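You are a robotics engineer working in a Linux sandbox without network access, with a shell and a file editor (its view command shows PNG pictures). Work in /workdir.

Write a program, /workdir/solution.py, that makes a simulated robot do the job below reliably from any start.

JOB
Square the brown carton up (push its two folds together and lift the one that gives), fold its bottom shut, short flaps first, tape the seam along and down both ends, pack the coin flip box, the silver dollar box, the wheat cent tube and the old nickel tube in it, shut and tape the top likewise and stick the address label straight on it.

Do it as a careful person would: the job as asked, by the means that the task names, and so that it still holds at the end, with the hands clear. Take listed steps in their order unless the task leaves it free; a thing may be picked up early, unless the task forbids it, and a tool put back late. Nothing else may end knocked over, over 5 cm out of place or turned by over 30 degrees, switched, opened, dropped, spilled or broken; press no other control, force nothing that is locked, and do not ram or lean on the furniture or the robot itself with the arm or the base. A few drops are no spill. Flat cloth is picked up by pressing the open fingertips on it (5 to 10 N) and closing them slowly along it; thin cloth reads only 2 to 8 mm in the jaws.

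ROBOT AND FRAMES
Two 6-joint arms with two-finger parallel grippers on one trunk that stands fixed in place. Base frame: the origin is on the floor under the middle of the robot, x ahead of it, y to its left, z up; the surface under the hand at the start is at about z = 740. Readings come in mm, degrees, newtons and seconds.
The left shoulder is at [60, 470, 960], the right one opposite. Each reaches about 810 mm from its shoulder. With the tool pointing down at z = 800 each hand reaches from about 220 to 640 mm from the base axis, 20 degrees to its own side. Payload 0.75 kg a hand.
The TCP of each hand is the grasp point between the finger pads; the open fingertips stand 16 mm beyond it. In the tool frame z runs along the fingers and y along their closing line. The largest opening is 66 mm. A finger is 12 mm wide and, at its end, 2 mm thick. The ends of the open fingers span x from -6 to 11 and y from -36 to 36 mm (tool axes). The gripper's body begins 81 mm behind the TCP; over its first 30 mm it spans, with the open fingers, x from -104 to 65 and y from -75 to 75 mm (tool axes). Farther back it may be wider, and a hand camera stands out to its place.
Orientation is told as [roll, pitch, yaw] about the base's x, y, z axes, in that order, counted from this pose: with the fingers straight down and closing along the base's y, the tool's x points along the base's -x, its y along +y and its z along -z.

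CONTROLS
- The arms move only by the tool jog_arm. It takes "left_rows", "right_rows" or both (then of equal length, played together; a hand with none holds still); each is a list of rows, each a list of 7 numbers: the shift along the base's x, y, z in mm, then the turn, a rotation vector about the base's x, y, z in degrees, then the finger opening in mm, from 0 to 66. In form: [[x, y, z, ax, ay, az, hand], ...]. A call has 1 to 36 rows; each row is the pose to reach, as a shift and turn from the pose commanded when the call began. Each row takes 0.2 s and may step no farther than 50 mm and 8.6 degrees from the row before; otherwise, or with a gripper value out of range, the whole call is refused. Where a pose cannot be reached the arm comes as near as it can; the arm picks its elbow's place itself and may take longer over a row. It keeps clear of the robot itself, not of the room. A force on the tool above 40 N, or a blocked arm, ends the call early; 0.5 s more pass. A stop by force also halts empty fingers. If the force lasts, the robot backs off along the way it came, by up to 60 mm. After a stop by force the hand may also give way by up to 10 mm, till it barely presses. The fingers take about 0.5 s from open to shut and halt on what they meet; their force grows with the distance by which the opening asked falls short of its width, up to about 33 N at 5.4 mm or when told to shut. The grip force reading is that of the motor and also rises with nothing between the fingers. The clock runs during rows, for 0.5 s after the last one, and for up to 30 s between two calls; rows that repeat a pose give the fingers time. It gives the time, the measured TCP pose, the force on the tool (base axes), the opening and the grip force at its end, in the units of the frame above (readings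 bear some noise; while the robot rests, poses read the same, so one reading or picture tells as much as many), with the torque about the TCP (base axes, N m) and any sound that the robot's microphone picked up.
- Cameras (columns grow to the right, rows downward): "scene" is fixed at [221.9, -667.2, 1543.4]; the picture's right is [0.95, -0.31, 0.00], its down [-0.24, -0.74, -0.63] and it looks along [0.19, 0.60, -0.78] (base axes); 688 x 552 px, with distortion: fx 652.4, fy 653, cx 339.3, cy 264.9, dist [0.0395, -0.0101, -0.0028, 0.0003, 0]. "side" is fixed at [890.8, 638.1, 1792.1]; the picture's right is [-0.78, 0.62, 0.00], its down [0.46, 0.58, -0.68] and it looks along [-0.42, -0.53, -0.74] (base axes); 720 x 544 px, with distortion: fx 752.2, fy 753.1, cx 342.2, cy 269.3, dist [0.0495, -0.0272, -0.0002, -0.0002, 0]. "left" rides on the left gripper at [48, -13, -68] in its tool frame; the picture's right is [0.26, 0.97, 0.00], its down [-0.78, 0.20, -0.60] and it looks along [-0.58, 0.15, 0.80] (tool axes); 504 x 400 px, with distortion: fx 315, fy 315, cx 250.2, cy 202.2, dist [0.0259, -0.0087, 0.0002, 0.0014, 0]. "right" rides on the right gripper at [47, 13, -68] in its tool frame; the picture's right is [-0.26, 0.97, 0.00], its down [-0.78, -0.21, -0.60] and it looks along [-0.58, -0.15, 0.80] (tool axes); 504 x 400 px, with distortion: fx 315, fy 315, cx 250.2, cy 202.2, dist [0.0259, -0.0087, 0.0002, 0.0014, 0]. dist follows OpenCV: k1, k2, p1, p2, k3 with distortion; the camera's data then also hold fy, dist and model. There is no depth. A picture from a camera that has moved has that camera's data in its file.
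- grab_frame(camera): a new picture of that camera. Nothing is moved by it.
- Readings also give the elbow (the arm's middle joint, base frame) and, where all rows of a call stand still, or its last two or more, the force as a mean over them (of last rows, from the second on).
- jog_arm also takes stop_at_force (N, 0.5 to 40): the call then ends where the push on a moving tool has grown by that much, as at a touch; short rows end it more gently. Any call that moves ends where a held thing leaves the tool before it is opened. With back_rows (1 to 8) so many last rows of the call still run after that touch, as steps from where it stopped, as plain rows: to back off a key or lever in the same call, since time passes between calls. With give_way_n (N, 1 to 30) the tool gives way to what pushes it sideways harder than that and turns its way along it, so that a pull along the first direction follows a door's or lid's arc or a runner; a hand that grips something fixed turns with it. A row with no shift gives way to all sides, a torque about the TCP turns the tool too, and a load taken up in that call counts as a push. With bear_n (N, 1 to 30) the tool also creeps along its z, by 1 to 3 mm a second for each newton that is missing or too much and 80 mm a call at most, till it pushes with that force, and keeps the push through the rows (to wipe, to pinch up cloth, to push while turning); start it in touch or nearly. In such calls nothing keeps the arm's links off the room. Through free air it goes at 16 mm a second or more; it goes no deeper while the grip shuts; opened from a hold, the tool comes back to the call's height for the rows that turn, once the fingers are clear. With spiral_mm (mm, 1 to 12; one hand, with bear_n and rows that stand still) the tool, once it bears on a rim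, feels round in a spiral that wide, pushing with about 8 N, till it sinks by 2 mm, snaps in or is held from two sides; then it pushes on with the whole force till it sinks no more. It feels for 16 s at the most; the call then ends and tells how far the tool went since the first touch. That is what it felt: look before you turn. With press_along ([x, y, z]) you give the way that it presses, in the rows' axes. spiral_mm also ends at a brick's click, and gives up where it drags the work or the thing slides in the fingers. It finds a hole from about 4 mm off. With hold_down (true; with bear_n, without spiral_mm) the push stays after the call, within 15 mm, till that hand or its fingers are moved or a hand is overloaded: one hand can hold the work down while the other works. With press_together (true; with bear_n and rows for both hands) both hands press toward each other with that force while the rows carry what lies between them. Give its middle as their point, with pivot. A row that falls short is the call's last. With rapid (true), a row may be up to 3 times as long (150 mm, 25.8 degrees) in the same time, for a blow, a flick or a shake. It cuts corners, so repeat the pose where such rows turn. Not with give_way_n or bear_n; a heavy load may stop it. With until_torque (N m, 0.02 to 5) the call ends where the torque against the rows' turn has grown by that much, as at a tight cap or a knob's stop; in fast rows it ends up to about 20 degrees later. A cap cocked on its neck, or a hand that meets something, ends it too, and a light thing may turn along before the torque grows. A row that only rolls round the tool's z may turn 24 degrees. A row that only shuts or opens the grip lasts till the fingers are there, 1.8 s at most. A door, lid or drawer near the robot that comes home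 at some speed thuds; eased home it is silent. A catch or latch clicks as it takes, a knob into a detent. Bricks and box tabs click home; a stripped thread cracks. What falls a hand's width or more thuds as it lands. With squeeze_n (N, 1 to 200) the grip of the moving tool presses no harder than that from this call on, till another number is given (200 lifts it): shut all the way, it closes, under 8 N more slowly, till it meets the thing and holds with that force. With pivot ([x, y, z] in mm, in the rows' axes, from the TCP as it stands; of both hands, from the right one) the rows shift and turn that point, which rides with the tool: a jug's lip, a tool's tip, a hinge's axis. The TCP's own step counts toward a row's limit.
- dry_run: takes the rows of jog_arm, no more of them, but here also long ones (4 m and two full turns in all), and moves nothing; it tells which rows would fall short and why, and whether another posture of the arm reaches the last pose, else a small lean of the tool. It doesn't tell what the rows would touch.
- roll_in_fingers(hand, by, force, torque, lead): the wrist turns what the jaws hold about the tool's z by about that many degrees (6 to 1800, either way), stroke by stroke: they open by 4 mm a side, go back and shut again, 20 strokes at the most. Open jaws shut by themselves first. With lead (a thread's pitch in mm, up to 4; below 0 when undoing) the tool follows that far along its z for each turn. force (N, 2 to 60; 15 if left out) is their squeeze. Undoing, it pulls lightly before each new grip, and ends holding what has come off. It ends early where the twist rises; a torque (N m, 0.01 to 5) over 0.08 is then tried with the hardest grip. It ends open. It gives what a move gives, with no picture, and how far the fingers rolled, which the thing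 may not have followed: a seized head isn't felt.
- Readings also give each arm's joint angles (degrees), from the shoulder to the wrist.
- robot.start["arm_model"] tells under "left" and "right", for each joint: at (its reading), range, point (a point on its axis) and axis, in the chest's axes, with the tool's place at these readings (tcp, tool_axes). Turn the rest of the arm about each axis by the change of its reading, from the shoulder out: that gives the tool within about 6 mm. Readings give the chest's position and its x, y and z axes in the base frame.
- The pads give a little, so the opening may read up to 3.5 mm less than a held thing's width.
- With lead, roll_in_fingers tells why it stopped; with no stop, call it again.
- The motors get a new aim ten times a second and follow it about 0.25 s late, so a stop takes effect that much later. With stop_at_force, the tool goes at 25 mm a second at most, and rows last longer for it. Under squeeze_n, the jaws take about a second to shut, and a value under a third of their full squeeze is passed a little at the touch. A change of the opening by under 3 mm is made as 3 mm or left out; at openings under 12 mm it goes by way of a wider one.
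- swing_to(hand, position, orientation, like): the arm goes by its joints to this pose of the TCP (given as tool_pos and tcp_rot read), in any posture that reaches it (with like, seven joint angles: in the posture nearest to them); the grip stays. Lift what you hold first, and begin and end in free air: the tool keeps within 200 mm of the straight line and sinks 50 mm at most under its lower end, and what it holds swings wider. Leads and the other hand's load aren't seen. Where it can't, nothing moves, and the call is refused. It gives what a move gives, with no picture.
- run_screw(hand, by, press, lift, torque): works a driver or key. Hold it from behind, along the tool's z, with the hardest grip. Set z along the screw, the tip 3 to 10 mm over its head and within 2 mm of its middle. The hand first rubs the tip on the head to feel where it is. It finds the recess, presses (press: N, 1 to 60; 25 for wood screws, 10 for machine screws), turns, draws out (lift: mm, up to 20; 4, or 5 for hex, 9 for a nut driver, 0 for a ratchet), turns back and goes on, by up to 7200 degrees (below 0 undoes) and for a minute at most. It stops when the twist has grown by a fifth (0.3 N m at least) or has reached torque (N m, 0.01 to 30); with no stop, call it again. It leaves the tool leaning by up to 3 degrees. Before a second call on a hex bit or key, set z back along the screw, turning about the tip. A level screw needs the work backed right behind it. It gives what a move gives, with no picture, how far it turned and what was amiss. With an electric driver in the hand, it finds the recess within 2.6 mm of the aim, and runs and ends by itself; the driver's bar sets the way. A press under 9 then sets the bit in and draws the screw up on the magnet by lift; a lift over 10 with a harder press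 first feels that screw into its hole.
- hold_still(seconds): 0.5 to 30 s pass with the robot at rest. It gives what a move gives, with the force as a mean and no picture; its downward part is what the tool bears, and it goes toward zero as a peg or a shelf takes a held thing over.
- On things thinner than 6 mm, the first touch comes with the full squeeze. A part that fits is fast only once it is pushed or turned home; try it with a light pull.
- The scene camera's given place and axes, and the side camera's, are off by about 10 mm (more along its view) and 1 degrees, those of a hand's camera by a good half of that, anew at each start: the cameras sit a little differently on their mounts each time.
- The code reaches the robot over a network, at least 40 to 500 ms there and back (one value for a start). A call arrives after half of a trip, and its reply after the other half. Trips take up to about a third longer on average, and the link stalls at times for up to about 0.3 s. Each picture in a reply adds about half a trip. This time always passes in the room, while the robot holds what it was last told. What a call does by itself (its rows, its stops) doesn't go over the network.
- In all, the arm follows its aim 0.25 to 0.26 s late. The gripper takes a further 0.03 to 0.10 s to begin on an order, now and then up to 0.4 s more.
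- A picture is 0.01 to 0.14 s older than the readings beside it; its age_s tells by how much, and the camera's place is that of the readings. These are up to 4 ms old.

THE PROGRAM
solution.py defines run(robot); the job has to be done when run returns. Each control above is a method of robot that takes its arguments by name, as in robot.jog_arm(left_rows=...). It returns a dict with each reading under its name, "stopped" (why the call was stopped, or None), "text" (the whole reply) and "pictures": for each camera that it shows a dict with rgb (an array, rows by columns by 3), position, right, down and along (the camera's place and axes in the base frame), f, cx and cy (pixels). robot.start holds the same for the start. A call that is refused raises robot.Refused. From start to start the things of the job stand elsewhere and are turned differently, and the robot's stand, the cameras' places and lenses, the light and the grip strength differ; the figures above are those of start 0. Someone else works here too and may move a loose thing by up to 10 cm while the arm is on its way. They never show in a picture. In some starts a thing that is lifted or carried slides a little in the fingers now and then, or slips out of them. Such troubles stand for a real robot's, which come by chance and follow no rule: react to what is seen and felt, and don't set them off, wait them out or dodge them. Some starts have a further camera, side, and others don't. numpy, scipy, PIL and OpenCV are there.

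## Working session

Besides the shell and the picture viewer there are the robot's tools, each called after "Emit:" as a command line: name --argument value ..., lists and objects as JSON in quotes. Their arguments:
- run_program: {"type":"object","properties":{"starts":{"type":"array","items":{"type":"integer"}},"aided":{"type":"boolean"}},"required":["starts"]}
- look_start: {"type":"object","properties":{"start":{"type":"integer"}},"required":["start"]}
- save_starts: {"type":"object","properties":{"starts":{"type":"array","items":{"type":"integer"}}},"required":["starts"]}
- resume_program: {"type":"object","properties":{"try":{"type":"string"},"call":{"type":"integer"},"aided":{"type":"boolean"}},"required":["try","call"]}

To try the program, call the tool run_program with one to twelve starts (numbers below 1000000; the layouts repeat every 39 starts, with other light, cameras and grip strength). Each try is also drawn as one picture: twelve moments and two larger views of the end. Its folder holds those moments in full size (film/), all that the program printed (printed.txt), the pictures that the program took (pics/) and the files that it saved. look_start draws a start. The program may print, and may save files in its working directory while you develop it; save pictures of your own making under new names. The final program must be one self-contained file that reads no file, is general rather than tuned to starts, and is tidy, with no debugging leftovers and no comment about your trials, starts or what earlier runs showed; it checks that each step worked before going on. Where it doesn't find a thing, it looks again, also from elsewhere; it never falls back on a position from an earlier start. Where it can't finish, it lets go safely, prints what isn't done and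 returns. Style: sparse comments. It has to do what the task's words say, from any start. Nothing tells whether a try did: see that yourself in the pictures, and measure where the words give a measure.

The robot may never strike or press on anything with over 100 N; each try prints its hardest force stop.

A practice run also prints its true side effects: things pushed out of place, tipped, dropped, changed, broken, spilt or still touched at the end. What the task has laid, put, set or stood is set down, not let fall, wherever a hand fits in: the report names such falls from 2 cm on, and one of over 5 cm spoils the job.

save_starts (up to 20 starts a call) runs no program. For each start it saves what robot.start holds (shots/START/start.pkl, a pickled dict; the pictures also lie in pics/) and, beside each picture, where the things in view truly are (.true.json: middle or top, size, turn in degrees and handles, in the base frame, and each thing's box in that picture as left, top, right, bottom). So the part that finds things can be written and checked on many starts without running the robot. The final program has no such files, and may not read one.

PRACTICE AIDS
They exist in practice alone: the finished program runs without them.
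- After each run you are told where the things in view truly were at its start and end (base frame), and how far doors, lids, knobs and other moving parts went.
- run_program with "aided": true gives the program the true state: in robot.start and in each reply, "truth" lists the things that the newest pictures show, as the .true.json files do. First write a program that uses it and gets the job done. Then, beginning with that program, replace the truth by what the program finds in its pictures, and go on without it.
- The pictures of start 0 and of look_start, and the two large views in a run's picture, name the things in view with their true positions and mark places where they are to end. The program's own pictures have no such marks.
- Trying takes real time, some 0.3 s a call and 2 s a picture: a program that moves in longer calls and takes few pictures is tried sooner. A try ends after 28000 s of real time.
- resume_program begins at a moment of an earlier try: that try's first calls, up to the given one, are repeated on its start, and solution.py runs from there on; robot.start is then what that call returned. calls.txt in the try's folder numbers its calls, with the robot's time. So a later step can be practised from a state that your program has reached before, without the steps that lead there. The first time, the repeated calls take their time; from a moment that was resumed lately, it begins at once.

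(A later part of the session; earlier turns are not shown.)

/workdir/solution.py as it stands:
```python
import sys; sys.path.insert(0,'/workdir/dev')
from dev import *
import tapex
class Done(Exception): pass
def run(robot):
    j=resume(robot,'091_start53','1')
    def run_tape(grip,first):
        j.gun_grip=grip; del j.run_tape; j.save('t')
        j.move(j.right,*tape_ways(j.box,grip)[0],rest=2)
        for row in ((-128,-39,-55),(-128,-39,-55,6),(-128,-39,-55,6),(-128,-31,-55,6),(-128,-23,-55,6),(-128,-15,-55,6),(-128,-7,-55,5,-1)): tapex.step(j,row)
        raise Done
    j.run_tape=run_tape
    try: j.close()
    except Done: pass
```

```bash
cd /workdir && ls && wc -l src/*.py && ls tools && cat tools/full.sh tools/build.py tools/res.sh tools/o.sh
```

```text
dev
pics
runs
shots
solution.py
src
start0
tools
v
   453 src/a_base.py
   199 src/b_see.py
   262 src/c_fit.py
   297 src/d_ways.py
   212 src/e_plan.py
   296 src/f_job.py
   582 src/g_job.py
  2301 total
ba.py
build.py
crop.py
design.py
dry.py
fake.py
fakeall.sh
fitarm.py
full.sh
gunview.py
hand.py
heard.py
kp.py
lay.py
layouts.py
mont.py
mosaic.py
o.sh
o2.sh
ortho.py
pm.py
res.sh
rests.py
shots.py
show.py
sub.py
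tfind.py
tplan.py
track.py
w.py
cd /workdir; python3 tools/build.py
cat > solution.py <<X
import sys; sys.path.insert(0,'/workdir/dev')
from dev import *
def run(robot):
    j=Dev(robot); ${3:-pass}; j.go(${1:-0},${2:-99})
X
import glob
src='\n\n'.join(open(f).read() for f in sorted(glob.glob('/workdir/src/[a-z]_*.py')))
open('/workdir/dev/sol.py','w').write(src); print(len(src.split('\n')),'lines')
# res.sh run state first last [python]
cd /workdir; python3 tools/build.py
cat > solution.py <<X
import sys; sys.path.insert(0,'/workdir/dev')
from dev import *
def run(robot):
    j=resume(robot,'$1','$2'); ${5:-pass}; j.go($3,$4)
X
for d in /workdir/runs/$1_*; do echo "--- $d"; tail -n ${2:-200} $d/out.txt | tr -s ' ' | cut -c1-200; done
```

```bash
cd /workdir && cat src/a_base.py
```

```text
"""Makes up the carton, packs it, tapes it shut and labels it. Units: mm, degrees, newtons."""
from collections import namedtuple
from contextlib import suppress

import cv2
import numpy as np
from scipy.spatial.transform import Rotation

TABLE = 740.0
DEG = np.pi / 180
X, Y, Z = np.eye(3)
NONE = np.zeros(3)


class Failed(Exception):
    """A step did not come off."""


class Slipped(Failed):
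    """What a hand held has left it."""


# ---------------------------------------------------------------- geometry

def vec(*values):
    return np.array(values, float)


def norm(v):
    return np.linalg.norm(v, axis=-1)


def unit(v):
    return v / norm(v)[..., None]


def sin(a):
    return np.sin(a * DEG)


def cos(a):
    return np.cos(a * DEG)


def wrap(a, period=360):
    return (a + period / 2) % period - period / 2


def heading(azimuth):
    return vec(cos(azimuth), sin(azimuth), 0)


def azimuth_of(v):
    return np.arctan2(v[1], v[0]) / DEG


def level(p, z=0.0):
    return vec(p[0], p[1], z)


def about(axis, angle):
    """Rotation about the x (0), y (1) or z (2) axis; the angle may be an array."""
    i, j = (axis + 1) % 3, (axis + 2) % 3
    R = np.zeros(np.shape(angle) + (3, 3))
    R[..., axis, axis] = 1
    R[..., i, i] = R[..., j, j] = cos(angle)
    R[..., j, i] = sin(angle)
    R[..., i, j] = -sin(angle)
    return R


def turned(v):
    return Rotation.from_rotvec(v, degrees=True).as_matrix()


def turn_of(R):
    return Rotation.from_matrix(R).as_rotvec(degrees=True)


def pointing(z, y):
    """Tool axes with the fingers along z, closing along y."""
    z = unit(z)
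    y = unit(y - z * (z @ y))
    return np.stack([np.cross(y, z), y, z], 1)


def leaning(azimuth, tilt, spin=0):
    """Tool axes with the fingers tilted from straight down toward an azimuth."""
    return about(2, azimuth) @ about(1, 180 - tilt) @ about(2, spin)


Block = namedtuple('Block', 'centre axes half')


def block(foot, azimuth, size):
    """An upright cuboid, given by the middle of its underside."""
    return Block(foot + size[2] / 2 * Z, about(2, azimuth), vec(*size) / 2)


# ---------------------------------------------------------------- arms

DOWN = leaning(0, 0)
OPEN = 66.0
TIP = vec(-5, 0, 16)
RANGES = np.array([(-175, 175), (-104, 70), (20, 178), (-175, 175), (6, 126), (-175, 175)], float)
UPPER_ARM, FOREARM, HAND = vec(60, 0, 300), 300.0, 200.0
SAG = vec(.13, .13, .1, .65, .42, 1.8)  # degrees for each N m of the arm's own weight
GIVE = vec(.76, .21, .21, .9, .43, 2)  # degrees for each N m that the tool is to exert
STICTION = vec(.07, .14, .1, .12, .14, .18)
PARKED = {'left': vec(-8, -9, 89, -3, 85, 70), 'right': vec(-17, -27, 116, 13, 70, -110)}
FINGER_BALLS = 10
NOTHING = np.zeros((0, 4))

# A pose of the tool with its opening and the force (or force and torque) that it is to exert.
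Way = namedtuple('Way', 'p R width push', defaults=(None, NONE))


def touch(point, R, width=0, push=NONE, tip=TIP):
    return Way(point - R @ tip, R, width, push)


def shifted(way, by, **changes):
    return way._replace(p=way.p + by, **changes)


def wrench(push):
    return np.r_[push, np.zeros(6 - len(push))]


def slack(q):
    """Degrees left to the nearest joint limit or singular posture."""
    if q is None:
        return -99.0
    return min((q - RANGES[:, 0]).min(), (RANGES[:, 1] - q).min())


class Arm:
    def __init__(self, name, side, reply):
        self.name, self.side = name, side
        self.shoulder = vec(60, 470 * side, 960)
        self.mirror = vec(-side, 1, 1, -side, 1, -side)
        self.offset = np.zeros(6)  # true less read joint angles
        self.held, self.grasped = NOTHING, 0  # balls round what is carried, in tool axes, and its width
        self.width = OPEN
        self.idle = True  # free to make room for the other arm
        self.take(reply)
        self.rest_here()

    def take(self, reply):
        self.opening = reply[self.name + '_width']
        self.read_pose = (vec(*reply[self.name + '_tool_pos']),
                          Rotation.from_euler('xyz', reply[self.name + '_tcp_rot'], degrees=True).as_matrix() @ DOWN)
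        q = np.delete(reply[self.name + '_joint angles'], 2) * self.mirror
        finer = self.solve(*self.read_pose)
        self.read = finer if finer is not None and abs(finer - q).max() < 0.4 else q

    def rest_here(self):
        self.sense, self.trim, self.push = np.zeros((3, 6))
        self.goal, self.sent = self.q, self.aim(self.q, self.sense, self.push)
        self.in_step = False  # whether the commanded pose is known exactly

    @property
    def q(self):
        return self.read + self.offset

    @property
    def pose(self):
        return self.links(self.q)[:2]

    @property
    def way(self):
        return Way(*self.links(self.goal)[:2], self.width, self.push)

    @property
    def tip(self):
        p, R = self.pose
        return p + R @ TIP

    def links(self, q):
        """Tool point, tool axes, elbow, wrist and joint axes for one or many postures."""
        R, axes = np.eye(3), []
        for joint, axis in enumerate((2, 1, 1, 2, 1, 2)):
            R = R @ about(axis, q[..., joint])
            axes.append(R[..., axis])
            if joint == 1:
                elbow = self.shoulder + R @ UPPER_ARM
        wrist = elbow + FOREARM * axes[3]
        return wrist + HAND * axes[5], R, elbow, wrist, np.array(axes)

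    def solve(self, p, R):
        w = p - HAND * R[:, 2] - self.shoulder
        upper, crank = norm(UPPER_ARM), np.arctan2(UPPER_ARM[0], UPPER_ARM[2]) / DEG
        c = (w @ w - upper ** 2 - FOREARM ** 2) / (2 * upper * FOREARM)
        if abs(c) > 1:
            return None
        elbow = np.arccos(c) / DEG
        rise = (np.arctan2(norm(w[:2]), w[2]) - np.arctan2(FOREARM * sin(elbow), upper + FOREARM * c)) / DEG
        M = (about(2, azimuth_of(w)) @ about(1, rise + elbow)).T @ R
        return vec(azimuth_of(w), rise - crank, elbow + crank, azimuth_of(M[:, 2]),
                   np.arccos(np.clip(M[2, 2], -1, 1)) / DEG, azimuth_of(vec(-M[2, 0], M[2, 1])))

    def weight(self, q):
        """Torques of the arm's own weight on its joints."""
        _, R, elbow, wrist, axes = self.links(q)
        pivots = np.array([self.shoulder] * 2 + [elbow] + [wrist] * 3)
        masses = ((1, .8, self.shoulder + .68 * (elbow - self.shoulder)), (2, .8, elbow + .35 * (wrist - elbow)),
                  (3, .12, elbow + .85 * (wrist - elbow)), (4, .3, wrist + 40 * R[:, 2]),
                  (5, .75, wrist + R @ vec(-12, 0, 100)))
        return sum((np.arange(6) <= joint) * (np.cross(at - pivots, -9.81e-3 * kg * Z) * axes).sum(1)
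                   for joint, kg, at in masses)

    def aim(self, q, sense, push):
        """What to command so that the soft, sticky joints come to q while the tool exerts a push."""
        p, _, elbow, wrist, axes = self.links(q)
        exerted = (np.cross(axes, p - np.array([self.shoulder] * 2 + [elbow] + [wrist] * 3)) @ push[:3]
                   + axes @ push[3:]) / 1000
        weight = self.weight(q)
        friction = STICTION + .07 * abs(weight) * vec(0, 1, 1, 0, 0, 0)
        return q + self.trim - self.offset - SAG * weight + GIVE * exerted + sense * friction

    def balls(self, q, width, loaded=True):
        """Centres and radii of balls that cover the fingers, the hand, its load and the arm."""
        fingers = [(x, s * (width / 2 + y), z, r) for s in (-1, 1) for x, y, z, r in
                   ((1, 1, 10, 7), (2, 3, -5, 11), (1, 6, -25, 18), (-14, 10, -52, 18), (16, 10, -52, 18))]
        body = [(0, s * (width / 2 + 14), -74, 22) for s in (-1, 1)]
        body += [(x, y, -97, 21) for x in (-10, 10) for y in (-60, -30, 0, 30, 60)]
        body += [(-13, 0, -125, 32), (-86, -6, -125, 30), (-86, 6, -125, 30), (-55, 0, -132, 22),
                 (53, -13 * self.side, -92, 16), (0, 0, -160, 36), (0, 0, -200, 38)]
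        local = np.vstack([fingers, body, self.held[:None if loaded else 0]])
        p, R, elbow, wrist, _ = self.links(q)
        along = vec(0, .2, .4, .6, .8)[:, None]
        centres = [p[..., None, :] + local[:, :3] @ np.swapaxes(R, -1, -2),
                   elbow[..., None, :] + along * (wrist - elbow)[..., None, :],
                   self.shoulder + (along + .1) * (elbow - self.shoulder)[..., None, :]]
        return np.concatenate(centres, -2), np.r_[local[:, 3], 52, 46, 40, 36, 38, [44] * 5]


class Rig:
    """Both arms, and the blocks that they have to keep clear of."""

    def __init__(self, robot):
        self.robot = robot
        self.left, self.right = Arm('left', 1, robot.start), Arm('right', -1, robot.start)
        self.arms = (self.left, self.right)
        self.heard = ''
        self.chance = np.random.default_rng(0)
        self.things = {'table': [block(vec(600, 0, TABLE - 200), 0, (1200, 2400, 200))],
                       'room': [block(vec(-50, 0, 635), 0, (450, 1300, 200)),
                                block(vec(400, -1000, 600), 0, (1600, 360, 1200))]}

    def call(self, control, **arguments):
        try:
            reply = getattr(self.robot, control)(**arguments)
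        except self.robot.Refused as refusal:
            raise Failed(f'{control} was refused: {refusal}')
        if 'left_tool_pos' in reply:
            for arm in self.arms:
                arm.take(reply)
        self.heard += reply.get('heard') or ''
        return reply

    def other(self, arm):
        return self.right if arm is self.left else self.left

    def gaps(self, points, ignore=()):
        """Signed distance from each point to the nearest thing."""
        centre, axes, half = map(np.array, zip(*[b for name, blocks in self.things.items() if name not in ignore
                                                 for b in blocks]))
        local = (points @ np.hstack(axes)).reshape(points.shape[:-1] + (-1, 3)) - (centre[:, None] @ axes)[:, 0]
        d = abs(local) - half
        return (norm(np.maximum(d, 0)) + np.minimum(d.max(-1), 0)).min(-1)

    def room(self, arm, postures, width, ignore=(), fingers=True, alone=False):
        """Least distance from the arm to anything else, for each posture."""
        centres, radii = arm.balls(postures, width)
        free = (self.gaps(centres, ignore) - radii)[:, 0 if fingers else FINGER_BALLS:-5].min(1)
        return free if alone else np.minimum(free, self.apart(arm, postures) - 20)

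    def apart(self, arm, postures):
        """Least distance to the other arm, for each posture."""
        other = self.other(arm)
        (centres, radii), (theirs, sizes) = arm.balls(postures, arm.width), other.balls(other.goal, other.width)
        return (norm(centres[..., None, :] - theirs) - sizes - radii[:, None]).min((1, 2))

    def ease(self, arm, ways, ignore=('carton',), fingers=False, held=NOTHING):
        """How comfortably a run of poses can be taken: 1 with room to spare, under 0 not at all."""
        postures = [arm.solve(w.p, w.R) for w in ways]
        least = min(slack(q) for q in postures)
        if least < 0:
            return max(least / 20 - 0.5, -1)
        postures = np.array(postures)
        if any(abs(a - b).max() > 100 + norm(turn_of(v.R @ w.R.T)) for a, b, v, w in zip(postures, postures[1:], ways, ways[1:])):
            return -1.0
        kept, arm.held = arm.held, held
        room = self.room(arm, postures, max(w.width or 0 for w in ways), ignore, fingers, alone=True).min()
        arm.held = kept
        return min(1, least / 10, (postures[:, 2].min() - 22) / 25, room / 20)

    def route(self, arm, target):
        """Postures to pass through on a free way to the target."""
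        ends = np.array([arm.goal, target])
        at_ends = self.room(arm, ends, arm.width) - 2

        def spare(stops):
            legs = zip([arm.goal] + stops, stops + [target])
            q = np.vstack([np.linspace(a, b, int(abs(a - b)[:3].max() / 2 + abs(a - b)[3:].max() / 6) + 2)
                           for a, b in legs])
            gone = np.r_[0, np.cumsum(norm(np.diff(arm.links(q)[0], axis=0)))]
            wanted = np.minimum(25, np.minimum(at_ends[0] + gone / 4, at_ends[1] + (gone[-1] - gone) / 4))
            return (self.room(arm, q, arm.width) - wanted).min()

        def raised(q, by):
            p, R = arm.links(q)[:2]
            return arm.solve(p + by * Z, R)

        tries = [[]] + [[raised(ends.mean(0), by)] for by in (60, 130)]
        tries += [[raised(arm.goal, a), raised(target, b)] for a in (50, 120) for b in (50, 120)]
        best, most = [], -np.inf
        for n in range(700):
            if n < len(tries):
                stops = tries[n]
            else:
                base = best if len(best) == 2 and n % 2 else np.linspace(*ends, 4)[1:3] - vec(0, 20, 0, 0, 0, 0)
                spread = vec(12, 12, 15, 30, 20, 40) * self.chance.uniform(0.2, 1.3)
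                stops = [q + spread * self.chance.normal(size=6) for q in base]
            if all(slack(q) > 0 for q in stops):
                margin = spare(stops)
                if margin > most:
                    best, most = stops, margin
                if margin >= 0:
                    break
        if most < -15:
            raise Failed(f'no free way for the {arm.name} arm')
        return best + [target]

    def travel(self, arm, way, rest=0):
        """Goes to a pose through free air."""
        target = way if isinstance(way, np.ndarray) else arm.solve(way.p, way.R)
        if slack(target) < 0:
            raise Failed(f'the {arm.name} arm cannot reach that far')
        if self.other(arm).idle and self.apart(arm, target[None]) < 100:
            self.park(self.other(arm))
        arm.trim = np.zeros(6)
        self.play({arm: self.joint_steps(arm, self.route(arm, target))}, rest)
        if not arm.in_step or norm(arm.pose[0] - arm.way.p) > 9 or abs(arm.q - arm.goal).max() > 20:
            self.swing(arm, arm.goal)

    def park(self, *arms):
        for arm in arms or self.arms:
            if abs(arm.goal - PARKED[arm.name]).max() > 1:
                self.travel(arm, PARKED[arm.name], rest=2)
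            arm.idle = True

    def joint_steps(self, arm, stops):
        steps = []
        for a, b in zip([arm.goal] + stops, stops):
            p, R = arm.links(np.linspace(a, b, 21))[:2]
            turn = norm(turn_of(R[1:] @ np.swapaxes(R[:-1], 1, 2))).max()
            n = int(max(abs(a - b).max() / 8, 20 * turn / 7, 20 * norm(np.diff(p, axis=0)).max() / 35)) + 1
            steps += [(q, arm.width, np.zeros(6)) for q in np.linspace(a, b, n + 1)[1:]]
        return steps

    def move(self, arm, *ways, **options):
        self.move_both({arm: ways}, **options)

    def move_both(self, runs, step=25, turn=6, rest=1, **options):
        """Goes in straight lines from pose to pose, the arms in step with each other."""
        steps = {arm: [] for arm in runs}
        at = {arm: arm.way for arm in runs}
        for ways in zip(*runs.values()):
            to = {arm: Way(w.p, w.R, at[arm].width if w.width is None else w.width, wrench(w.push))
                  for arm, w in zip(runs, ways)}
            n = int(max(max(norm(b.p - a.p) / step, norm(turn_of(b.R @ a.R.T)) / turn, norm((b.push - a.push)[:3]) / 3)
                        for a, b in zip(at.values(), to.values())) + 0.999) or 1
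            for arm in runs:
                a, b = at[arm], to[arm]
                for k in np.arange(1, n + 1) / n:
                    q = arm.solve(a.p + k * (b.p - a.p), turned(k * turn_of(b.R @ a.R.T)) @ a.R)
                    if slack(q) < -3 or abs(q - (steps[arm][-1][0] if steps[arm] else arm.goal)).max() > 90:
                        raise Failed(f'the {arm.name} arm cannot follow that line')
                    steps[arm].append((q, b.width, a.push + k * (b.push - a.push)))
            at = to
        self.play(steps, rest, **options)

    def grip(self, arm, width, **options):
        self.move(arm, arm.way._replace(width=width), rest=2, **options)
        return arm.opening

    def play(self, steps, rest=0, **options):
        """Sends rows of (posture, opening, push), split so that none is too long."""
        count = max(map(len, steps.values())) + rest
        last = {arm: (arm.goal, arm.sense, arm.sent) for arm in steps}
        rows = []
        for i in range(count):
            row, parts = {}, 1
            for arm, run in steps.items():
                q, width, push = run[min(i, len(run) - 1)]
                sense = np.clip(last[arm][1] + (q - last[arm][0]) / 0.15, -1, 1)
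                row[arm] = (q, sense, arm.aim(q, sense, push), width, push)
                p, R = arm.links(np.array([last[arm][2], row[arm][2]]))[:2]
                parts = max(parts, int(max(norm(p[1] - p[0]) / 45, norm(turn_of(R[1] @ R[0].T)) / 8)) + 1)
            for k in np.arange(1, parts + 1) / parts:
                rows.append({arm: (*r[:2], last[arm][2] + k * (r[2] - last[arm][2]), *r[3:]) for arm, r in row.items()})
            last = row
        for first in range(0, len(rows), 36):
            batch = rows[first:first + 36]
            arguments = {}
            for arm in steps:
                p, R = arm.links(np.array([arm.sent] + [row[arm][2] for row in batch]))[:2]
                widths = [row[arm][3] for row in batch]
                arguments[arm.name + '_rows'] = np.c_[p[1:] - p[0], turn_of(R[1:] @ R[0].T), widths].tolist()
            reply = self.call('jog_arm', **arguments, **options)
            for arm in steps:
                arm.goal, arm.sense, arm.sent, arm.width, arm.push = batch[-1][arm]
                arm.idle = False
            self.check(reply, list(steps))

    def check(self, reply, arms):
        """Raises if a move was stopped or fell short, or if a hand has lost its load."""
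        stopped = reply['stopped'] or ''
        short = 'out of reach' in reply['text'] and any(norm(arm.pose[0] - arm.way.p) > 15 for arm in arms)
        emptied = [arm for arm in arms if len(arm.held) and (arm.opening < arm.grasped / 2 - 2
                                                              or 'left the tool' in stopped and arm.name in stopped)]
        for arm in arms if stopped or short else ():
            arm.rest_here()
            if arm.opening > arm.width + 5 and not len(arm.held):
                arm.width = arm.opening
        for arm in emptied:
            arm.held = NOTHING
        if emptied:
            raise Slipped('the load has slipped out of the fingers')
        if stopped or short:
            raise Failed(stopped or 'the arm fell short of its way')

    def swing(self, arm, q):
        """A short move by the joints, after which the commanded pose is known exactly."""
        sense, push = np.sign(q - arm.goal), np.zeros(6)
        sent = arm.aim(q, sense, push)
        p, R = arm.links(sent)[:2]
        self.call('swing_to', hand=arm.name, position=p.tolist(), like=np.insert(sent * arm.mirror, 2, 0).tolist(),
                  orientation=Rotation.from_matrix(R @ DOWN).as_euler('xyz', degrees=True).tolist())
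        arm.goal, arm.sense, arm.sent, arm.push, arm.in_step = q, sense, sent, push, True

    def settle(self, arm):
        """Takes out what is left between the wanted and the measured pose."""
        for _ in range(3):
            p, R = arm.pose
            if norm(p - arm.way.p) < 2.5 and norm(turn_of(R @ arm.way.R.T)) < 1.5:
                return
            short = arm.goal - arm.q
            arm.trim = np.clip(arm.trim + 0.7 * short, -2, 2)
            arm.sense = np.clip(arm.sense + short / 0.3, -1, 1)
            self.play({arm: [(arm.goal, arm.width, arm.push)]}, rest=1)
```

```bash
cd /workdir && cat src/d_ways.py src/e_plan.py
```

```text
# ---------------------------------------------------------------- the hands' ways

class Flap:
    """A flap of the standing carton; its angle is 0 when it stands up and 90 when it is shut."""

    def __init__(self, hinge, inward, angle):
        self.hinge, self.inward, self.angle = hinge, inward, angle

    def out(self, angle):
        return Z * cos(angle) + self.inward * sin(angle)

    def back(self, angle, radius):
        return self.hinge + radius * self.out(angle) - 1.75 * self.out(angle + 90)


class Box:
    """The standing carton: x, y, azimuth of its left end, shear, and the left, right, near and far flap's angles."""

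    def __init__(self, pose, height):
        self.pose, self.height = np.array(pose, float), height
        x, y, self.azimuth, self.shear = pose[:4]
        self.rim = vec(x, y, height)
        self.along, self.across = heading(self.azimuth), heading(self.azimuth - 90)
        end, side = heading(self.azimuth + 90 - self.shear), 75 * heading(self.azimuth - self.shear)
        self.left = Flap(self.rim + 110 * self.along - 4 * Z, -end, pose[4])
        self.right = Flap(self.rim - 110 * self.along - 4 * Z, end, pose[5])
        self.near = Flap(self.rim - side, self.across, pose[6])
        self.far = Flap(self.rim + side, -self.across, pose[7])

    def at(self, along, across=0, up=0):
        return self.rim + along * self.along + across * self.across + up * Z

    def sheared(self, shear):
        """The carton with another shear and its near wall where it is."""
        return Box(np.r_[(self.near.hinge + 75 * heading(self.azimuth - shear))[:2], self.azimuth, shear, self.pose[4:]], self.height)

    @property
    def block(self):
        top = self.height + 3 + 75 * max(0, cos(self.pose[4:]).max())
        return block(level(self.rim, TABLE), self.azimuth, (226, 156, top - TABLE))


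def looking(arm, target, distance, azimuth, dip):
    """Where the hand's camera sees a point beyond its fingertips."""
    R = leaning(azimuth, 68 - dip)
    return Way(target - R @ (distance * vec(-.38, .1 * arm.side, .92) + vec(47.5, -13 * arm.side, -68)), R)


def dragging_ways(point, shift, facing, force):
    return [touch(point + by, leaning(facing, 10), OPEN, push) for by, push in (
        (90 * Z, NONE), (8 * Z, NONE), (NONE, -force * Z), (shift + 4 * unit(shift), force * (0.4 * unit(shift) - Z)),
        (shift, NONE), (shift + 90 * Z, NONE))]


def fold_leans(azimuth):
    """Leans of the left hand on the table that bring a corner of its fingertips level with the middle of the fold."""
    def misfit(lean):
        corners = lattice((-6, 6), (-2, 2), [0]) @ leaning(*lean).T
        return abs(corners[np.argmax(corners @ heading(azimuth)), 2] - corners[:, 2].min() - 3.6)

    leans = [min(((azimuth + turn, tilt, side * spin) for spin in range(1, 100, 3)), key=misfit)
             for turn in (0, 15, 30, 45) for tilt in (18, 24, 30, 36) for side in (-1, 1)]
    return [lean for lean in leans if misfit(lean) < 0.4]


def opening_ways(left_fold, crease, azimuth, lean):
    """Left and right ways that raise the right fold about the crease under it, and bend the carton past square."""
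    a = heading(azimuth)

    def ray(angle):
        return a * cos(angle) + Z * sin(angle)

    def right(angle, push):
        return touch(crease + 150 * ray(angle), leaning(azimuth + 180, 20 - angle / 3.5), 0, push)

    def left(point, tilt, push):
        return touch(point, leaning(lean[0], max(tilt, lean[1]), lean[2]), 0, push)

    ways = [(left(left_fold, 0, 0.75 * force * a - 8 * Z), right(angle, -force * a))
            for angle, force in ((2, 10), (10, 22), (18, 22), (30, 12), (45, 4), (55, 3))]
    for lift, angle, tilt in ((0, 55, 18), (6, 58, 22), (13, 62, 27), (18, 72, 35), (20, 80, 42), (20, 88, 48),
                              (35, 88, 51), (54, 88, 53), (35, 88, 50), (20, 86, 48), (10, 82, 42), (2, 78, 38)):
        fold = left_fold + 220 * (a - ray(-lift))
        together = 2.5 * unit(crease + 150 * ray(angle) - fold)
        ways.append((left(fold, tilt, together + 0.4 * Z), right(angle, -together)))
    for by_left, by_right in ((3 * Z - 15 * a, 15 * Z + 10 * a), (90 * Z - 40 * a, 50 * Z + 30 * a)):
        ways.append((shifted(ways[17][0], by_left, push=NONE), shifted(ways[17][1], by_right, push=NONE)))
    return [list(run) for run in zip(*ways)]


def standing_ways(pose, box, twist):
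    """Ways to pinch the lying carton by its uppermost bottom flap, and to stand it on its top flaps at a place."""
    x, y, azimuth, shear = pose
    t = heading(azimuth + 90)
    R = pointing(heading(azimuth + 90 + twist), -Z)
    p = vec(x, y, TABLE + 2) + 150 * (heading(azimuth) * cos(shear) + Z * sin(shear)) - 100 * t
    before = Way(p - 25 * R[:, 2] - 22 * t + 7 * Z, turned(-25 * heading(azimuth + twist)) @ R, 44)
    reach = [shifted(before, 70 * Z), before, Way(p, R, 44)]
    end = box.near.hinge + 52 * Z
    spin = (box.azimuth - azimuth) % 360 - 360
    middle = end + 30 * t + 85 * Z

    def carried(point, pitch, turn):
        return Way(point, about(2, turn) @ turned(-pitch * heading(azimuth)) @ R, 0, 0.9 * Z)

    carry = [carried(p + 55 * Z + k * (middle - p - 55 * Z) + 48 * sin(180 * k) * Z, 90 * k, 0) for k in np.linspace(0, 1, 7)]
    carry += [carried(0.5 * (middle + end) + 42 * Z, 90, spin / 2), carried(end + 75 * Z, 90, spin)]
    return reach, carry + [carried(end + 25 * Z, 90, spin), carried(end, 90, spin)._replace(push=NONE)]


def short_fold_ways(box, flap):
    """Ways to pinch a short flap, and to bend it in, first pinched and then under one fingertip.

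    The pushes point down, so that the light carton is pressed on the table and not shoved along it."""
    side, aside = np.sign(flap.inward @ box.along), 15 * box.across

    def axes(angle):
        return pointing(-flap.out(angle), side * flap.out(angle + 90))

    def push(angle):
        return 9.5 * (0.15 * cos(angle) * flap.inward - Z) / (sin(angle) + 0.15 * cos(angle) ** 2)

    def pinched(angle, radius, width, force=NONE):
        return Way(flap.hinge + aside + radius * flap.out(angle), axes(angle), width, force)

    def pressed(angle, tilt, width, lean=0):
        R = turned(-lean * box.along) @ axes(tilt)
        return touch(flap.back(angle, 44) + aside, R, width, push(angle), tip=vec(0, -side * width / 2, 16))

    start = min(flap.angle, 41)
    bend = [pinched(a, 60, 0, -3 * Z + (push(45) + 3 * Z) * np.clip((a - 25) / 20, 0, 1))
            for a in np.linspace(start, 45, int((45 - start) / 4) + 2)[1:]]
    bend += [pressed(*row) for row in ((47, 43, 13), (49, 41, 16), (51, 39, 20), (54, 34, 25), (57, 29, 30),
                                       (60, 24, 35), (63, 19, 40), (68, 15, 44), (73, 11, 44, 2), (78, 7, 44, 4),
                                       (83, 3, 44, 6), (88, 0, 44, 8))]
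    bend += [pressed(a, 0, 44, 10) for a in (93, 99, 104, 110, 115, 115)]
    away = pressed(90, 0, 44, 10)._replace(push=NONE)
    return [pinched(start, 110, 36), pinched(start, 60, 36)], bend + [away, shifted(away, 85 * Z)]


def crease_ways(box, flap):
    """Ways to straddle a short wall, to squeeze its flap against it so that the crease sets, and to let go."""
    R = turned(-10 * box.along) @ pointing(-Z, flap.inward * np.sign(flap.inward @ box.along))

    def at(inward, up, width, force=0):
        return Way(flap.hinge + 15 * box.across + inward * flap.inward + up * Z - 16 * R[:, 2], R, width, -force * Z)

    return ([at(10, 100, 60), at(10, 25, 60), at(10, -5, 60, 3), at(10, -28, 60, 6)],
            [at(8, -28, width, 6) for width in (50, 40, 32, 26, 20)], [at(8, -28, 50, 4), at(8, 0, 50), at(8, 94, 50)])


def corner(box, flap, angle, width=0, push=NONE, back=0):
    """The left hand at the left corner of a long flap."""
    tilt = 50 if box.height > UPRIGHT else 40
    z = -box.along * sin(tilt) - flap.out(angle) * cos(tilt)
    return Way(flap.hinge + 77 * box.along + 61 * flap.out(angle) - back * z,
               pointing(z, np.cross(box.along, flap.out(angle))), width, push)


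def near_flap_ways(box):
    """The left hand bends the near flap half way, and the right one takes over and presses it shut."""
    flap, R = box.near, leaning(box.azimuth - 90, 20)

    def pressed(angle, share=1):
        return touch(flap.back(angle, 50) - 45 * box.along, R, 0, -share * 8 / sin(angle) * Z)

    start = min(flap.angle, 45)
    return ([corner(box, flap, start, 36, back=back) for back in (80, 0)],
            [corner(box, flap, a, 0, -5 * Z) for a in np.linspace(start, 50, int((50 - start) / 5) + 2)[1:]],
            [shifted(pressed(50, 0), 90 * Z), pressed(40, 0), pressed(50, 0.5), pressed(52)],
            [corner(box, flap, 50, 25, back=back) for back in (0, 0, 0, 70)], [pressed(a) for a in range(55, 91, 5)])


def far_flap_ways(box):
    """The left hand bends the far flap shut and ends with a fingertip on each side of the seam."""
    flap = box.far

    def pressed(angle, tilt, width):
        level_hand = corner(box, flap, 0)
        tip = level_hand.p + level_hand.R @ vec(7, 0, 16) - flap.hinge
        R = corner(box, flap, tilt).R
        side = np.sign(R[:, 1] @ flap.out(tilt + 90))
        return touch(flap.back(angle, tip[2]) + (tip @ box.along) * box.along, R, width,
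                     -400 / tip[2] / sin(angle) * Z, tip=vec(7, -side * width / 2, 16))

    start = min(flap.angle, 50)
    bend = [corner(box, flap, a, 0, -3 * Z + (pressed(55, 55, 0).push + 3 * Z) * np.clip((a - 35) / 20, 0, 1))
            for a in np.linspace(start, 55, int((55 - start) / 5) + 2)[1:]]
    bend += [pressed(55 + i, 55 - 5 * i, max(13, 6 + 6 * i)) for i in range(1, 8)]
    bend += [pressed(65 + 5 * i, max(0, 15 - 4 * i), 50) for i in range(6)]
    return [corner(box, flap, start, 36, back=back) for back in (80, 0)], bend + [bend[-1]._replace(push=-18 * Z)]


def side_hold_ways(box, hold, along, turn):
    """The left hand goes from the seam to the far flap, out of the roller's way."""
    R = leaning(box.azimuth + turn, 55 if box.height > UPRIGHT else 42)
    on = touch(box.at(along, 60, 2), R, 13, tip=vec(7, 0, 16))
    return [hold._replace(push=NONE), Way(hold.p + 25 * Z + 15 * box.along, R=hold.R, width=30),
            shifted(on, 35 * Z + 20 * box.along), shifted(on, 10 * Z), on._replace(push=-18 * Z)]


GUN_WEIGHT = 3.8 * Z
GUN_DIP = 46  # held level, the gun would sag by an amount that depends on the grip
DIPPED = gun_grip(vec(0, GUN_DIP))
GUN_READY = vec(-15, -4, 105, 0, 79, 0)


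def gun_grasp(pose, twist):
    return Way(level(pose, 769) + about(2, pose[2]) @ GUN_GRIP.p, about(2, pose[2] + twist) @ GUN_GRIP.R, 50)


def gun_lifting_ways(grasp, back):
    """Ways on which the gun is drawn back and then, with its nose on the table, swivels in the rising fingers."""
    nose = vec(192, 0, -27)
    arc = nose - about(1, np.linspace(0, GUN_DIP - 3, 5)) @ nose - back * X
    return [shifted(grasp, x * grasp.R[:, 0] + z * Z, width=0, push=0.7 * GUN_WEIGHT)
            for x, _, z in [NONE, *arc, arc[-1] + 60 * Z]]


def gun_balls(grip):
    points = np.vstack([circle(vec(128, 24, 0), 28, 6)[:, 0], [(185, 0, 0), (222, -22, 0), (-35, 0, 0)]])
    return np.c_[(points - grip.p) @ grip.R, [32] * 6 + [28, 28, 20]]


def tape_ways(box, grip, lean=0):
    """Runs of the gun: to the right end, up it and along the seam, on and down the left end, the cut, away."""
    def roller(along, up, angle, ahead=0, below=0):
        u = box.along * cos(angle) + Z * sin(angle)
        G = np.stack([u, np.cross(u, box.across), -box.across], 1) @ about(1, lean)
        lever, force = G @ (ROLLER - grip.p), ahead * box.along - below * Z
        torque = np.cross(lever, force) + np.cross(G @ (vec(100, 18, 0) - grip.p), GUN_WEIGHT)
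        return Way(box.at(along, 0, up + 2) - lever, G @ grip.R, 0, np.r_[force + GUN_WEIGHT, torque])

    return [[roller(*row) for row in run] for run in (
        ((-170, 55, -55), (-155, -39, -55)),
        ((-128, -39, -55), (-128, -39, -55, 6), (-128, -39, -55, 6), (-128, -15, -55, 6), (-128, 0, -55, 4, -2),
         (-128, 12, -55, 2, -2), (-124, 24, -58), (-108, 24, -65), (-108, 14, -65), (-108, 14, -65, 0, 6),
         (-60, 14, -68, 1, 6), (20, 14, -70, 1, 6)),
        ((60, 14, -85, 1, 6), (100, 14, -105, 1, 6), (108, 14, -110, 1, 5), (118, 16, -115, 0, 2), (132, 12, -128),
         (132, -5, -146), (122, -8, -146), (115, -8, -146, -4.5), (115, -8, -146, -4.5), (115, -42, -146, -4.5)),
        ((117, -42, -127, -4.5), (140, -40, -125)),
        ((170, -38, -130), (190, 10, -120), (160, 90, -100), (-60, 90, -70)))]


def flip_ways(box, quarters=0):
    """Left and right ways: gripped off its middle by both end walls, the carton swings over as it is lifted."""
    _, x, z = about(0, -90 * quarters) @ vec(0, -35, 9) + (86, 76)[quarters % 2] * Z
    path = [(x, 220, 0, 40), (x, z, 0, 30), (x, z, 0, 0), (x, z), (x, z), (x / 2 - 52, 135), (-90, 160), (-95, 170)]
    path += [(137 * sin(a) - 85, 137 * cos(a) - 3, min(13, 17 - a / 7)) for a in range(-5, 56, 5)]
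    path += [(34, 74, 8), (34, 74, 0, 0), (34, 74, 0, 30), (34, 200, 0, 50)]

    def tip(end, R, across, up, force=13, gap=0):
        return touch(box.at(end * (112 + gap), across, TABLE + up - box.height), R, 0,
                     -end * force * box.along + 0.45 * Z * (force > 0))

    return [[tip(end, leaning(box.azimuth + turn, 60), *row) for row in path] for end, turn in ((1, 150), (-1, -35))]


def good_grasp(pose, azimuth, tilt):
    """A grasp on a good (x, y, azimuth, height, size), the fingers leaning along it with their tips past its middle."""
    R, size = leaning(azimuth, tilt), pose[4:]
    tips = vec(pose[0], pose[1], pose[3] + max(size[2] - 22 + tilt / 4, 7)) + size[0] * tilt / 160 * heading(azimuth)
    return touch(tips, R, min(OPEN, size[1] + 18), tip=vec(0, 0, 16))


def packing_way(box, size, along, base):
    """The right hand with a good at its place in the carton, leaning so that it fits between the flaps."""
    R = turned(along / 4 * box.across) @ leaning(box.azimuth - 90, 25)
    tips = box.at(along, 40, TABLE + 6 + base + max(size[2] - 16, 7) + abs(along) / 7 - box.height)
    return touch(tips, R, 0, Z, tip=vec(0, 0, 16))


LABEL_ACROSS = -24


def label_way(point, azimuth, dip, twist, width):
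    """The left hand with its jaws above and below the edge of the label, twisted about their closing line."""
    R = pointing(heading(azimuth) * cos(dip) - Z * sin(dip), Z) @ about(1, twist)
    return touch(point, R, width, tip=vec(1, 0, 0))


def peeling_ways(feeder, twist):
    """Runs of the left hand: to the feeder, round the label's free end, shut on it, and up with it."""
    return [[label_way(level(feeder, TABLE + 75 + up) + (inward - 57) * heading(feeder[2]), feeder[2], 30, twist, width)
             for inward, up, width in run] for run in (((-55, 70, 36),), ((-44, 8, 36), (3, 6, 36)), ((3, 10, 20), (3, 14, 0)),
                                                       ((3, 33, 0), (3, 78, 0), (-34, 138, 0)))]


def labelling_ways(box, dip, twist):
    """The label hangs from the left hand, meets the carton with its free end, and is laid down from there."""
    return [label_way(box.at(along - 57, LABEL_ACROSS, up + 2), box.azimuth + 180, dip, twist, width) for along, up, width in (
        (75, 125, 0), (75, 86, 0), (90, 66, 0), (100, 45, 0), (105, 25, 0), (105, 25, 14), (130, 30, 14), (170, 80, 14))]


def dab_ways(box, along, across, force=8):
    on = touch(box.at(along, across, 2), leaning(box.azimuth - 90, 20), 0)
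    return [shifted(on, 15 * Z), on, on._replace(push=-force * Z)]
# ---------------------------------------------------------------- where to work

def strain(eases):
    """Cost of a choice, from how comfortable each of its parts is."""
    return sum((1 - ease) ** 2 + 3 * (ease < 0) for ease in eases)


def cheapest(choices, parts, bias=lambda choice: 0):
    """The choice of least strain and bias, and the ease of its tightest part."""
    best, least, tightest = None, np.inf, -1
    for choice in sorted(choices, key=bias):
        cost, eases = bias(choice), []
        if cost >= least:
            break
        for ease in parts(choice):
            eases.append(min(ease, 1))
            cost += strain(eases[-1:])
            if cost >= least:
                break
        else:
            best, least, tightest = choice, cost, min(eases)
    return best, tightest


def upright_flaps(place, height):
    return Box(np.r_[place[:3], 90, 0, 0, 0, 0], height)


def shut(box):
    return Box(np.r_[box.pose[:4], 90, 90, 90, 90], box.height)


def sheet_outline(pose):
    return level(pose, TABLE + 4) + outline((-185, 185), (-123, 123), 0, 30)[:, 0] @ about(2, pose[2]).T


class Planner(Rig):
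    """Knows where things are, and chooses where and how the arms can work among them."""

    def __init__(self, robot):
        super().__init__(robot)
        self.places = {}

    def put(self, name, pose):
        self.places[name] = pose
        foot, turn = level(pose, TABLE), about(2, pose[2])
        if name == 'leaflet':
            axes = turn @ about(1, 30)
            self.things[name] = [Block(foot + axes @ vec(70, 0, 140), axes, vec(70, 212, 170))]
        elif name in GOODS:
            self.things[name] = [block(level(pose, pose[3]), pose[2], pose[4:])]
        elif name in FOOTPRINTS:
            self.things[name] = [block(foot + turn @ vec(x, y, 0), pose[2], size) for x, y, size in FOOTPRINTS[name]]

    def footing(self, points):
        """How far points lie behind the table's front edge."""
        edge = self.places['table edge']
        return (points - level(edge)) @ heading(edge[2])

    def closing_eases(self, box):
        left, right = self.arms
        around = box.at(0, 0, TABLE + 4 - box.height) + outline((-113, 113), (-78, 78), 0, 40)[:, 0] @ about(2, box.azimuth).T
        yield self.gaps(around, ('table', 'carton')).min() / 25
        yield min(self.footing(box.at(65, -75)) / 15, self.footing(box.at(110, -75)) / 50 + 1)
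        pinch, bend, meet, _, press = near_flap_ways(box)
        yield self.ease(left, pinch + bend[-1:])
        pinch, bend = far_flap_ways(box)
        yield self.ease(left, pinch + bend[::5] + side_hold_ways(box, bend[-1], 70, 140)[::2])
        yield self.ease(right, meet[::2] + press[-1:])
        for flap in (box.left, box.right):
            pinch, bend = short_fold_ways(box, flap)
            yield self.ease(right, pinch + bend[4::6] + crease_ways(box, flap)[0][::3])
        yield self.taping_ease(box, DIPPED, 0)

    def taping_ease(self, box, grip, lean):
        runs = tape_ways(box, grip, lean)
        return self.ease(self.right, runs[0] + runs[1][2::3] + runs[2][:6] + runs[4], ('carton', 'gun'), held=gun_balls(grip))

    def taping(self, box, grip):
        """Runs of the gun, which leans a little where the arm cannot hold it upright."""
        lean, ease = cheapest(range(-12, 13, 2), lambda c: [self.taping_ease(box, grip, c)], lambda c: abs(c) / 12)
        if ease < 0:
            raise Failed('the tape gun cannot be led along the seam')
        return tape_ways(box, grip, lean)

    def flipping_eases(self, box):
        yield self.gaps(np.array([box.at(end, -215, TABLE + 88 - box.height) for end in (-110, 110)]), ['carton']).min() / 20
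        yield self.footing(box.at(30, -85)) / 15
        for arm, ways in zip(self.arms, flip_ways(box)):
            yield self.ease(arm, ways[::3])

    def side_hold(self, box, hold):
        choice = cheapest(lattice((60, 72, 84), (140, 144, 148, 152)), lambda c: [self.ease(self.left, side_hold_ways(box, hold, *c))],
                          lambda c: c[0] / 200 + c[1] / 20)[0]
        return side_hold_ways(box, hold, *choice)

    def gun_ways(self, pose):
        """The grasp on the gun, twisted a little where the wrist cannot roll far enough, and the ways up from it."""
        def ways(twist, back):
            return gun_grasp(pose, twist), gun_lifting_ways(gun_grasp(pose, twist), back)

        def parts(choice):
            grasp, lifting = ways(*choice)
            yield self.ease(self.right, [grasp, lifting[1], lifting[-1]], ignore=['gun'])

        return ways(*cheapest(lattice(range(-12, 13, 2), (0, 30, 60, 90)), parts, lambda c: abs(c[0]) / 14 + c[1] / 200)[0])

    def peeling(self):
        """How the left hand is twisted for taking the label."""
        def parts(twist):
            yield self.ease(self.left, sum(peeling_ways(self.places['feeder'], twist), []), ignore=('feeder', 'carton'))

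        return cheapest(range(-48, 49, 6), parts, lambda twist: abs(twist) / 50)[0]

    def labelling(self, box, twist):
        return cheapest((40, 35, 45, 30, 50), lambda dip: [self.ease(self.left, labelling_ways(box, dip, twist))],
                        lambda dip: abs(dip - 40) / 200)

    def work_place(self):
        """Where the carton is to stand: x, y and the azimuth of its left end."""
        def parts(place):
            high, low = upright_flaps(place, UPSIDE_DOWN), upright_flaps(place, UPRIGHT)
            yield from self.closing_eases(high)
            yield from self.flipping_eases(high)
            yield from self.closing_eases(low)
            yield self.labelling(low, twist)[1]
            self.things['carton'] = [low.block]
            for name in GOODS:
                if norm(self.places[name][:2] - low.at(110)[:2]) < 200:
                    yield max(self.grasp(arm, name, self.places[name])[1] for arm in self.arms)

        kept, twist = self.things['carton'], self.peeling()
        best = cheapest(lattice(range(368, 490, 15), range(-231, -70, 15), range(112, 139, 5)), parts,
                        lambda place: norm((place - vec(428, -156, 122)) / vec(300, 300, 60)))
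        self.things['carton'] = kept
        return best

    def squaring(self, pose, leans=None):
        """How the left hand leans for squaring the flat carton where it lies, and the ease of that."""
        a = heading(pose[2])
        fold = level(pose, TABLE + 3) - 193 * a

        def parts(lean):
            for arm, ways in zip(self.arms, opening_ways(fold, fold + 228 * a, pose[2], lean)):
                ways = [shifted(ways[0], (6 - 8 * arm.side) * a)] + ways[3:7:3] + ways[9:14] + ways[-3:]
                yield self.ease(arm, ways)
                yield self.ease(arm, ways, ignore=('carton', 'table'), fingers=True) + 0.25

        return cheapest(leans or fold_leans(pose[2]), parts, lambda lean: abs(lean[0] - pose[2] - 12) / 100 + lean[1] / 100)

    def standing_up(self, pose, place):
        """How the right hand is turned for standing the carton up, and the ease of that."""
        def parts(twist):
            reach, carry = standing_ways(pose, upright_flaps(place, UPSIDE_DOWN), twist)
            yield self.ease(self.right, reach + carry)

        return cheapest(range(-30, 46, 15), parts, lambda twist: abs(twist) / 150)

    def squaring_place(self, pose, place):
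        """Where to slide the flat carton so that both hands can square it and the right one can stand it up."""
        def parts(to):
            on_the_way = np.array([sheet_outline(pose + k * (to - pose)) for k in (0.25, 0.5, 0.75, 1)])
            free = self.gaps(on_the_way, ('table', 'carton')).min(1)
            yield min(free[-1] / 20, (free.min() - min(0, self.gaps(sheet_outline(pose), ('table', 'carton')).min()) + 3) / 10)
            a, t = heading(to[2]), heading(to[2] + 90)
            yield min(self.footing(level(to) + end * a - 25 * t) for end in (-195, 195)) / 25
            yield self.squaring(to, leans)[1]
            yield self.standing_up(np.r_[(level(to) - 75 * a)[:2], to[2], 88], place)[1]

        leans, shifts = fold_leans(pose[2]), lattice(range(-165, 61, 15), range(-150, 181, 15), [0])
        return cheapest(pose + shifts, parts, lambda to: norm(to - pose) / 600 + 0.25 * (norm(to - pose) > 0))

    def grasp(self, arm, name, pose, tilts=None):
        """Azimuth and tilt for a grasp on a good, and its ease; the right hand leans as it must in the carton."""
        size, ignore = pose[4:], (name, 'table', 'board')
        tilts = tilts or ((0, 12, 24, 36) if arm is self.left else (25,))

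        def parts(choice):
            way = good_grasp(pose, *choice)
            yield self.ease(arm, [way, shifted(way, 100 * Z)], ignore=[name])
            fingers = way.p + lattice([-4, 6], vec(-1, 1) * (way.width / 2 + 3), [14, -10]) @ way.R.T
            yield self.gaps(fingers, ignore).min() / 6

        turns = range(0, 360, 90 if abs(size[0] - size[1]) < 3 else 180)
        return cheapest([(pose[2] + turn, tilt) for turn in turns for tilt in tilts], parts,
                        lambda choice: choice[1] / 150)

    def handover_place(self, name, tilt):
        """Where the left hand can set a good down for the right one."""
        board, size = self.places['board'], self.places[name][4:]

        def pose_at(spot):
            inside = (abs((level(spot) - level(board)) @ about(2, board[2]))[:2] < (110, 85)).all()
            return np.r_[spot, TABLE + 8 * inside, size]

        def parts(spot):
            pose = pose_at(spot)
            rim = level(pose, pose[3] + 5) + outline(size[0] * vec(-.5, .5), size[1] * vec(-.5, .5), 0, 20)[:, 0] @ about(2, pose[2]).T
            yield min(self.footing(rim).min() / 15, self.gaps(rim, ('table', 'board', name)).min() / 18)
            beyond = (abs((rim - level(board)) @ about(2, board[2]))[:, :2] - (110, 85)).max(1)
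            yield 1 - beyond.max() / 10 if pose[3] > TABLE else beyond.min() / 12
            yield self.grasp(self.right, name, pose)[1]
            yield self.grasp(self.left, name, pose, [tilt])[1]

        spot, ease = cheapest(lattice(range(240, 520, 20), range(-80, 200, 20), range(20, 121, 20)), parts,
                              lambda spot: norm((spot - vec(320, 50, 66)) / vec(900, 900, 300)))
        return pose_at(spot), ease


FOOTPRINTS = {'gun': ((9, 0, (128, 24, 45)), (128, 24, (110, 110, 58)), (210, -15, (74, 62, 56))),
              'feeder': ((14, 0, (142, 120, 76)),), 'board': ((0, 0, (220, 170, 8)),),
              'carton': ((0, 0, (370, 246, 14)),)}
```

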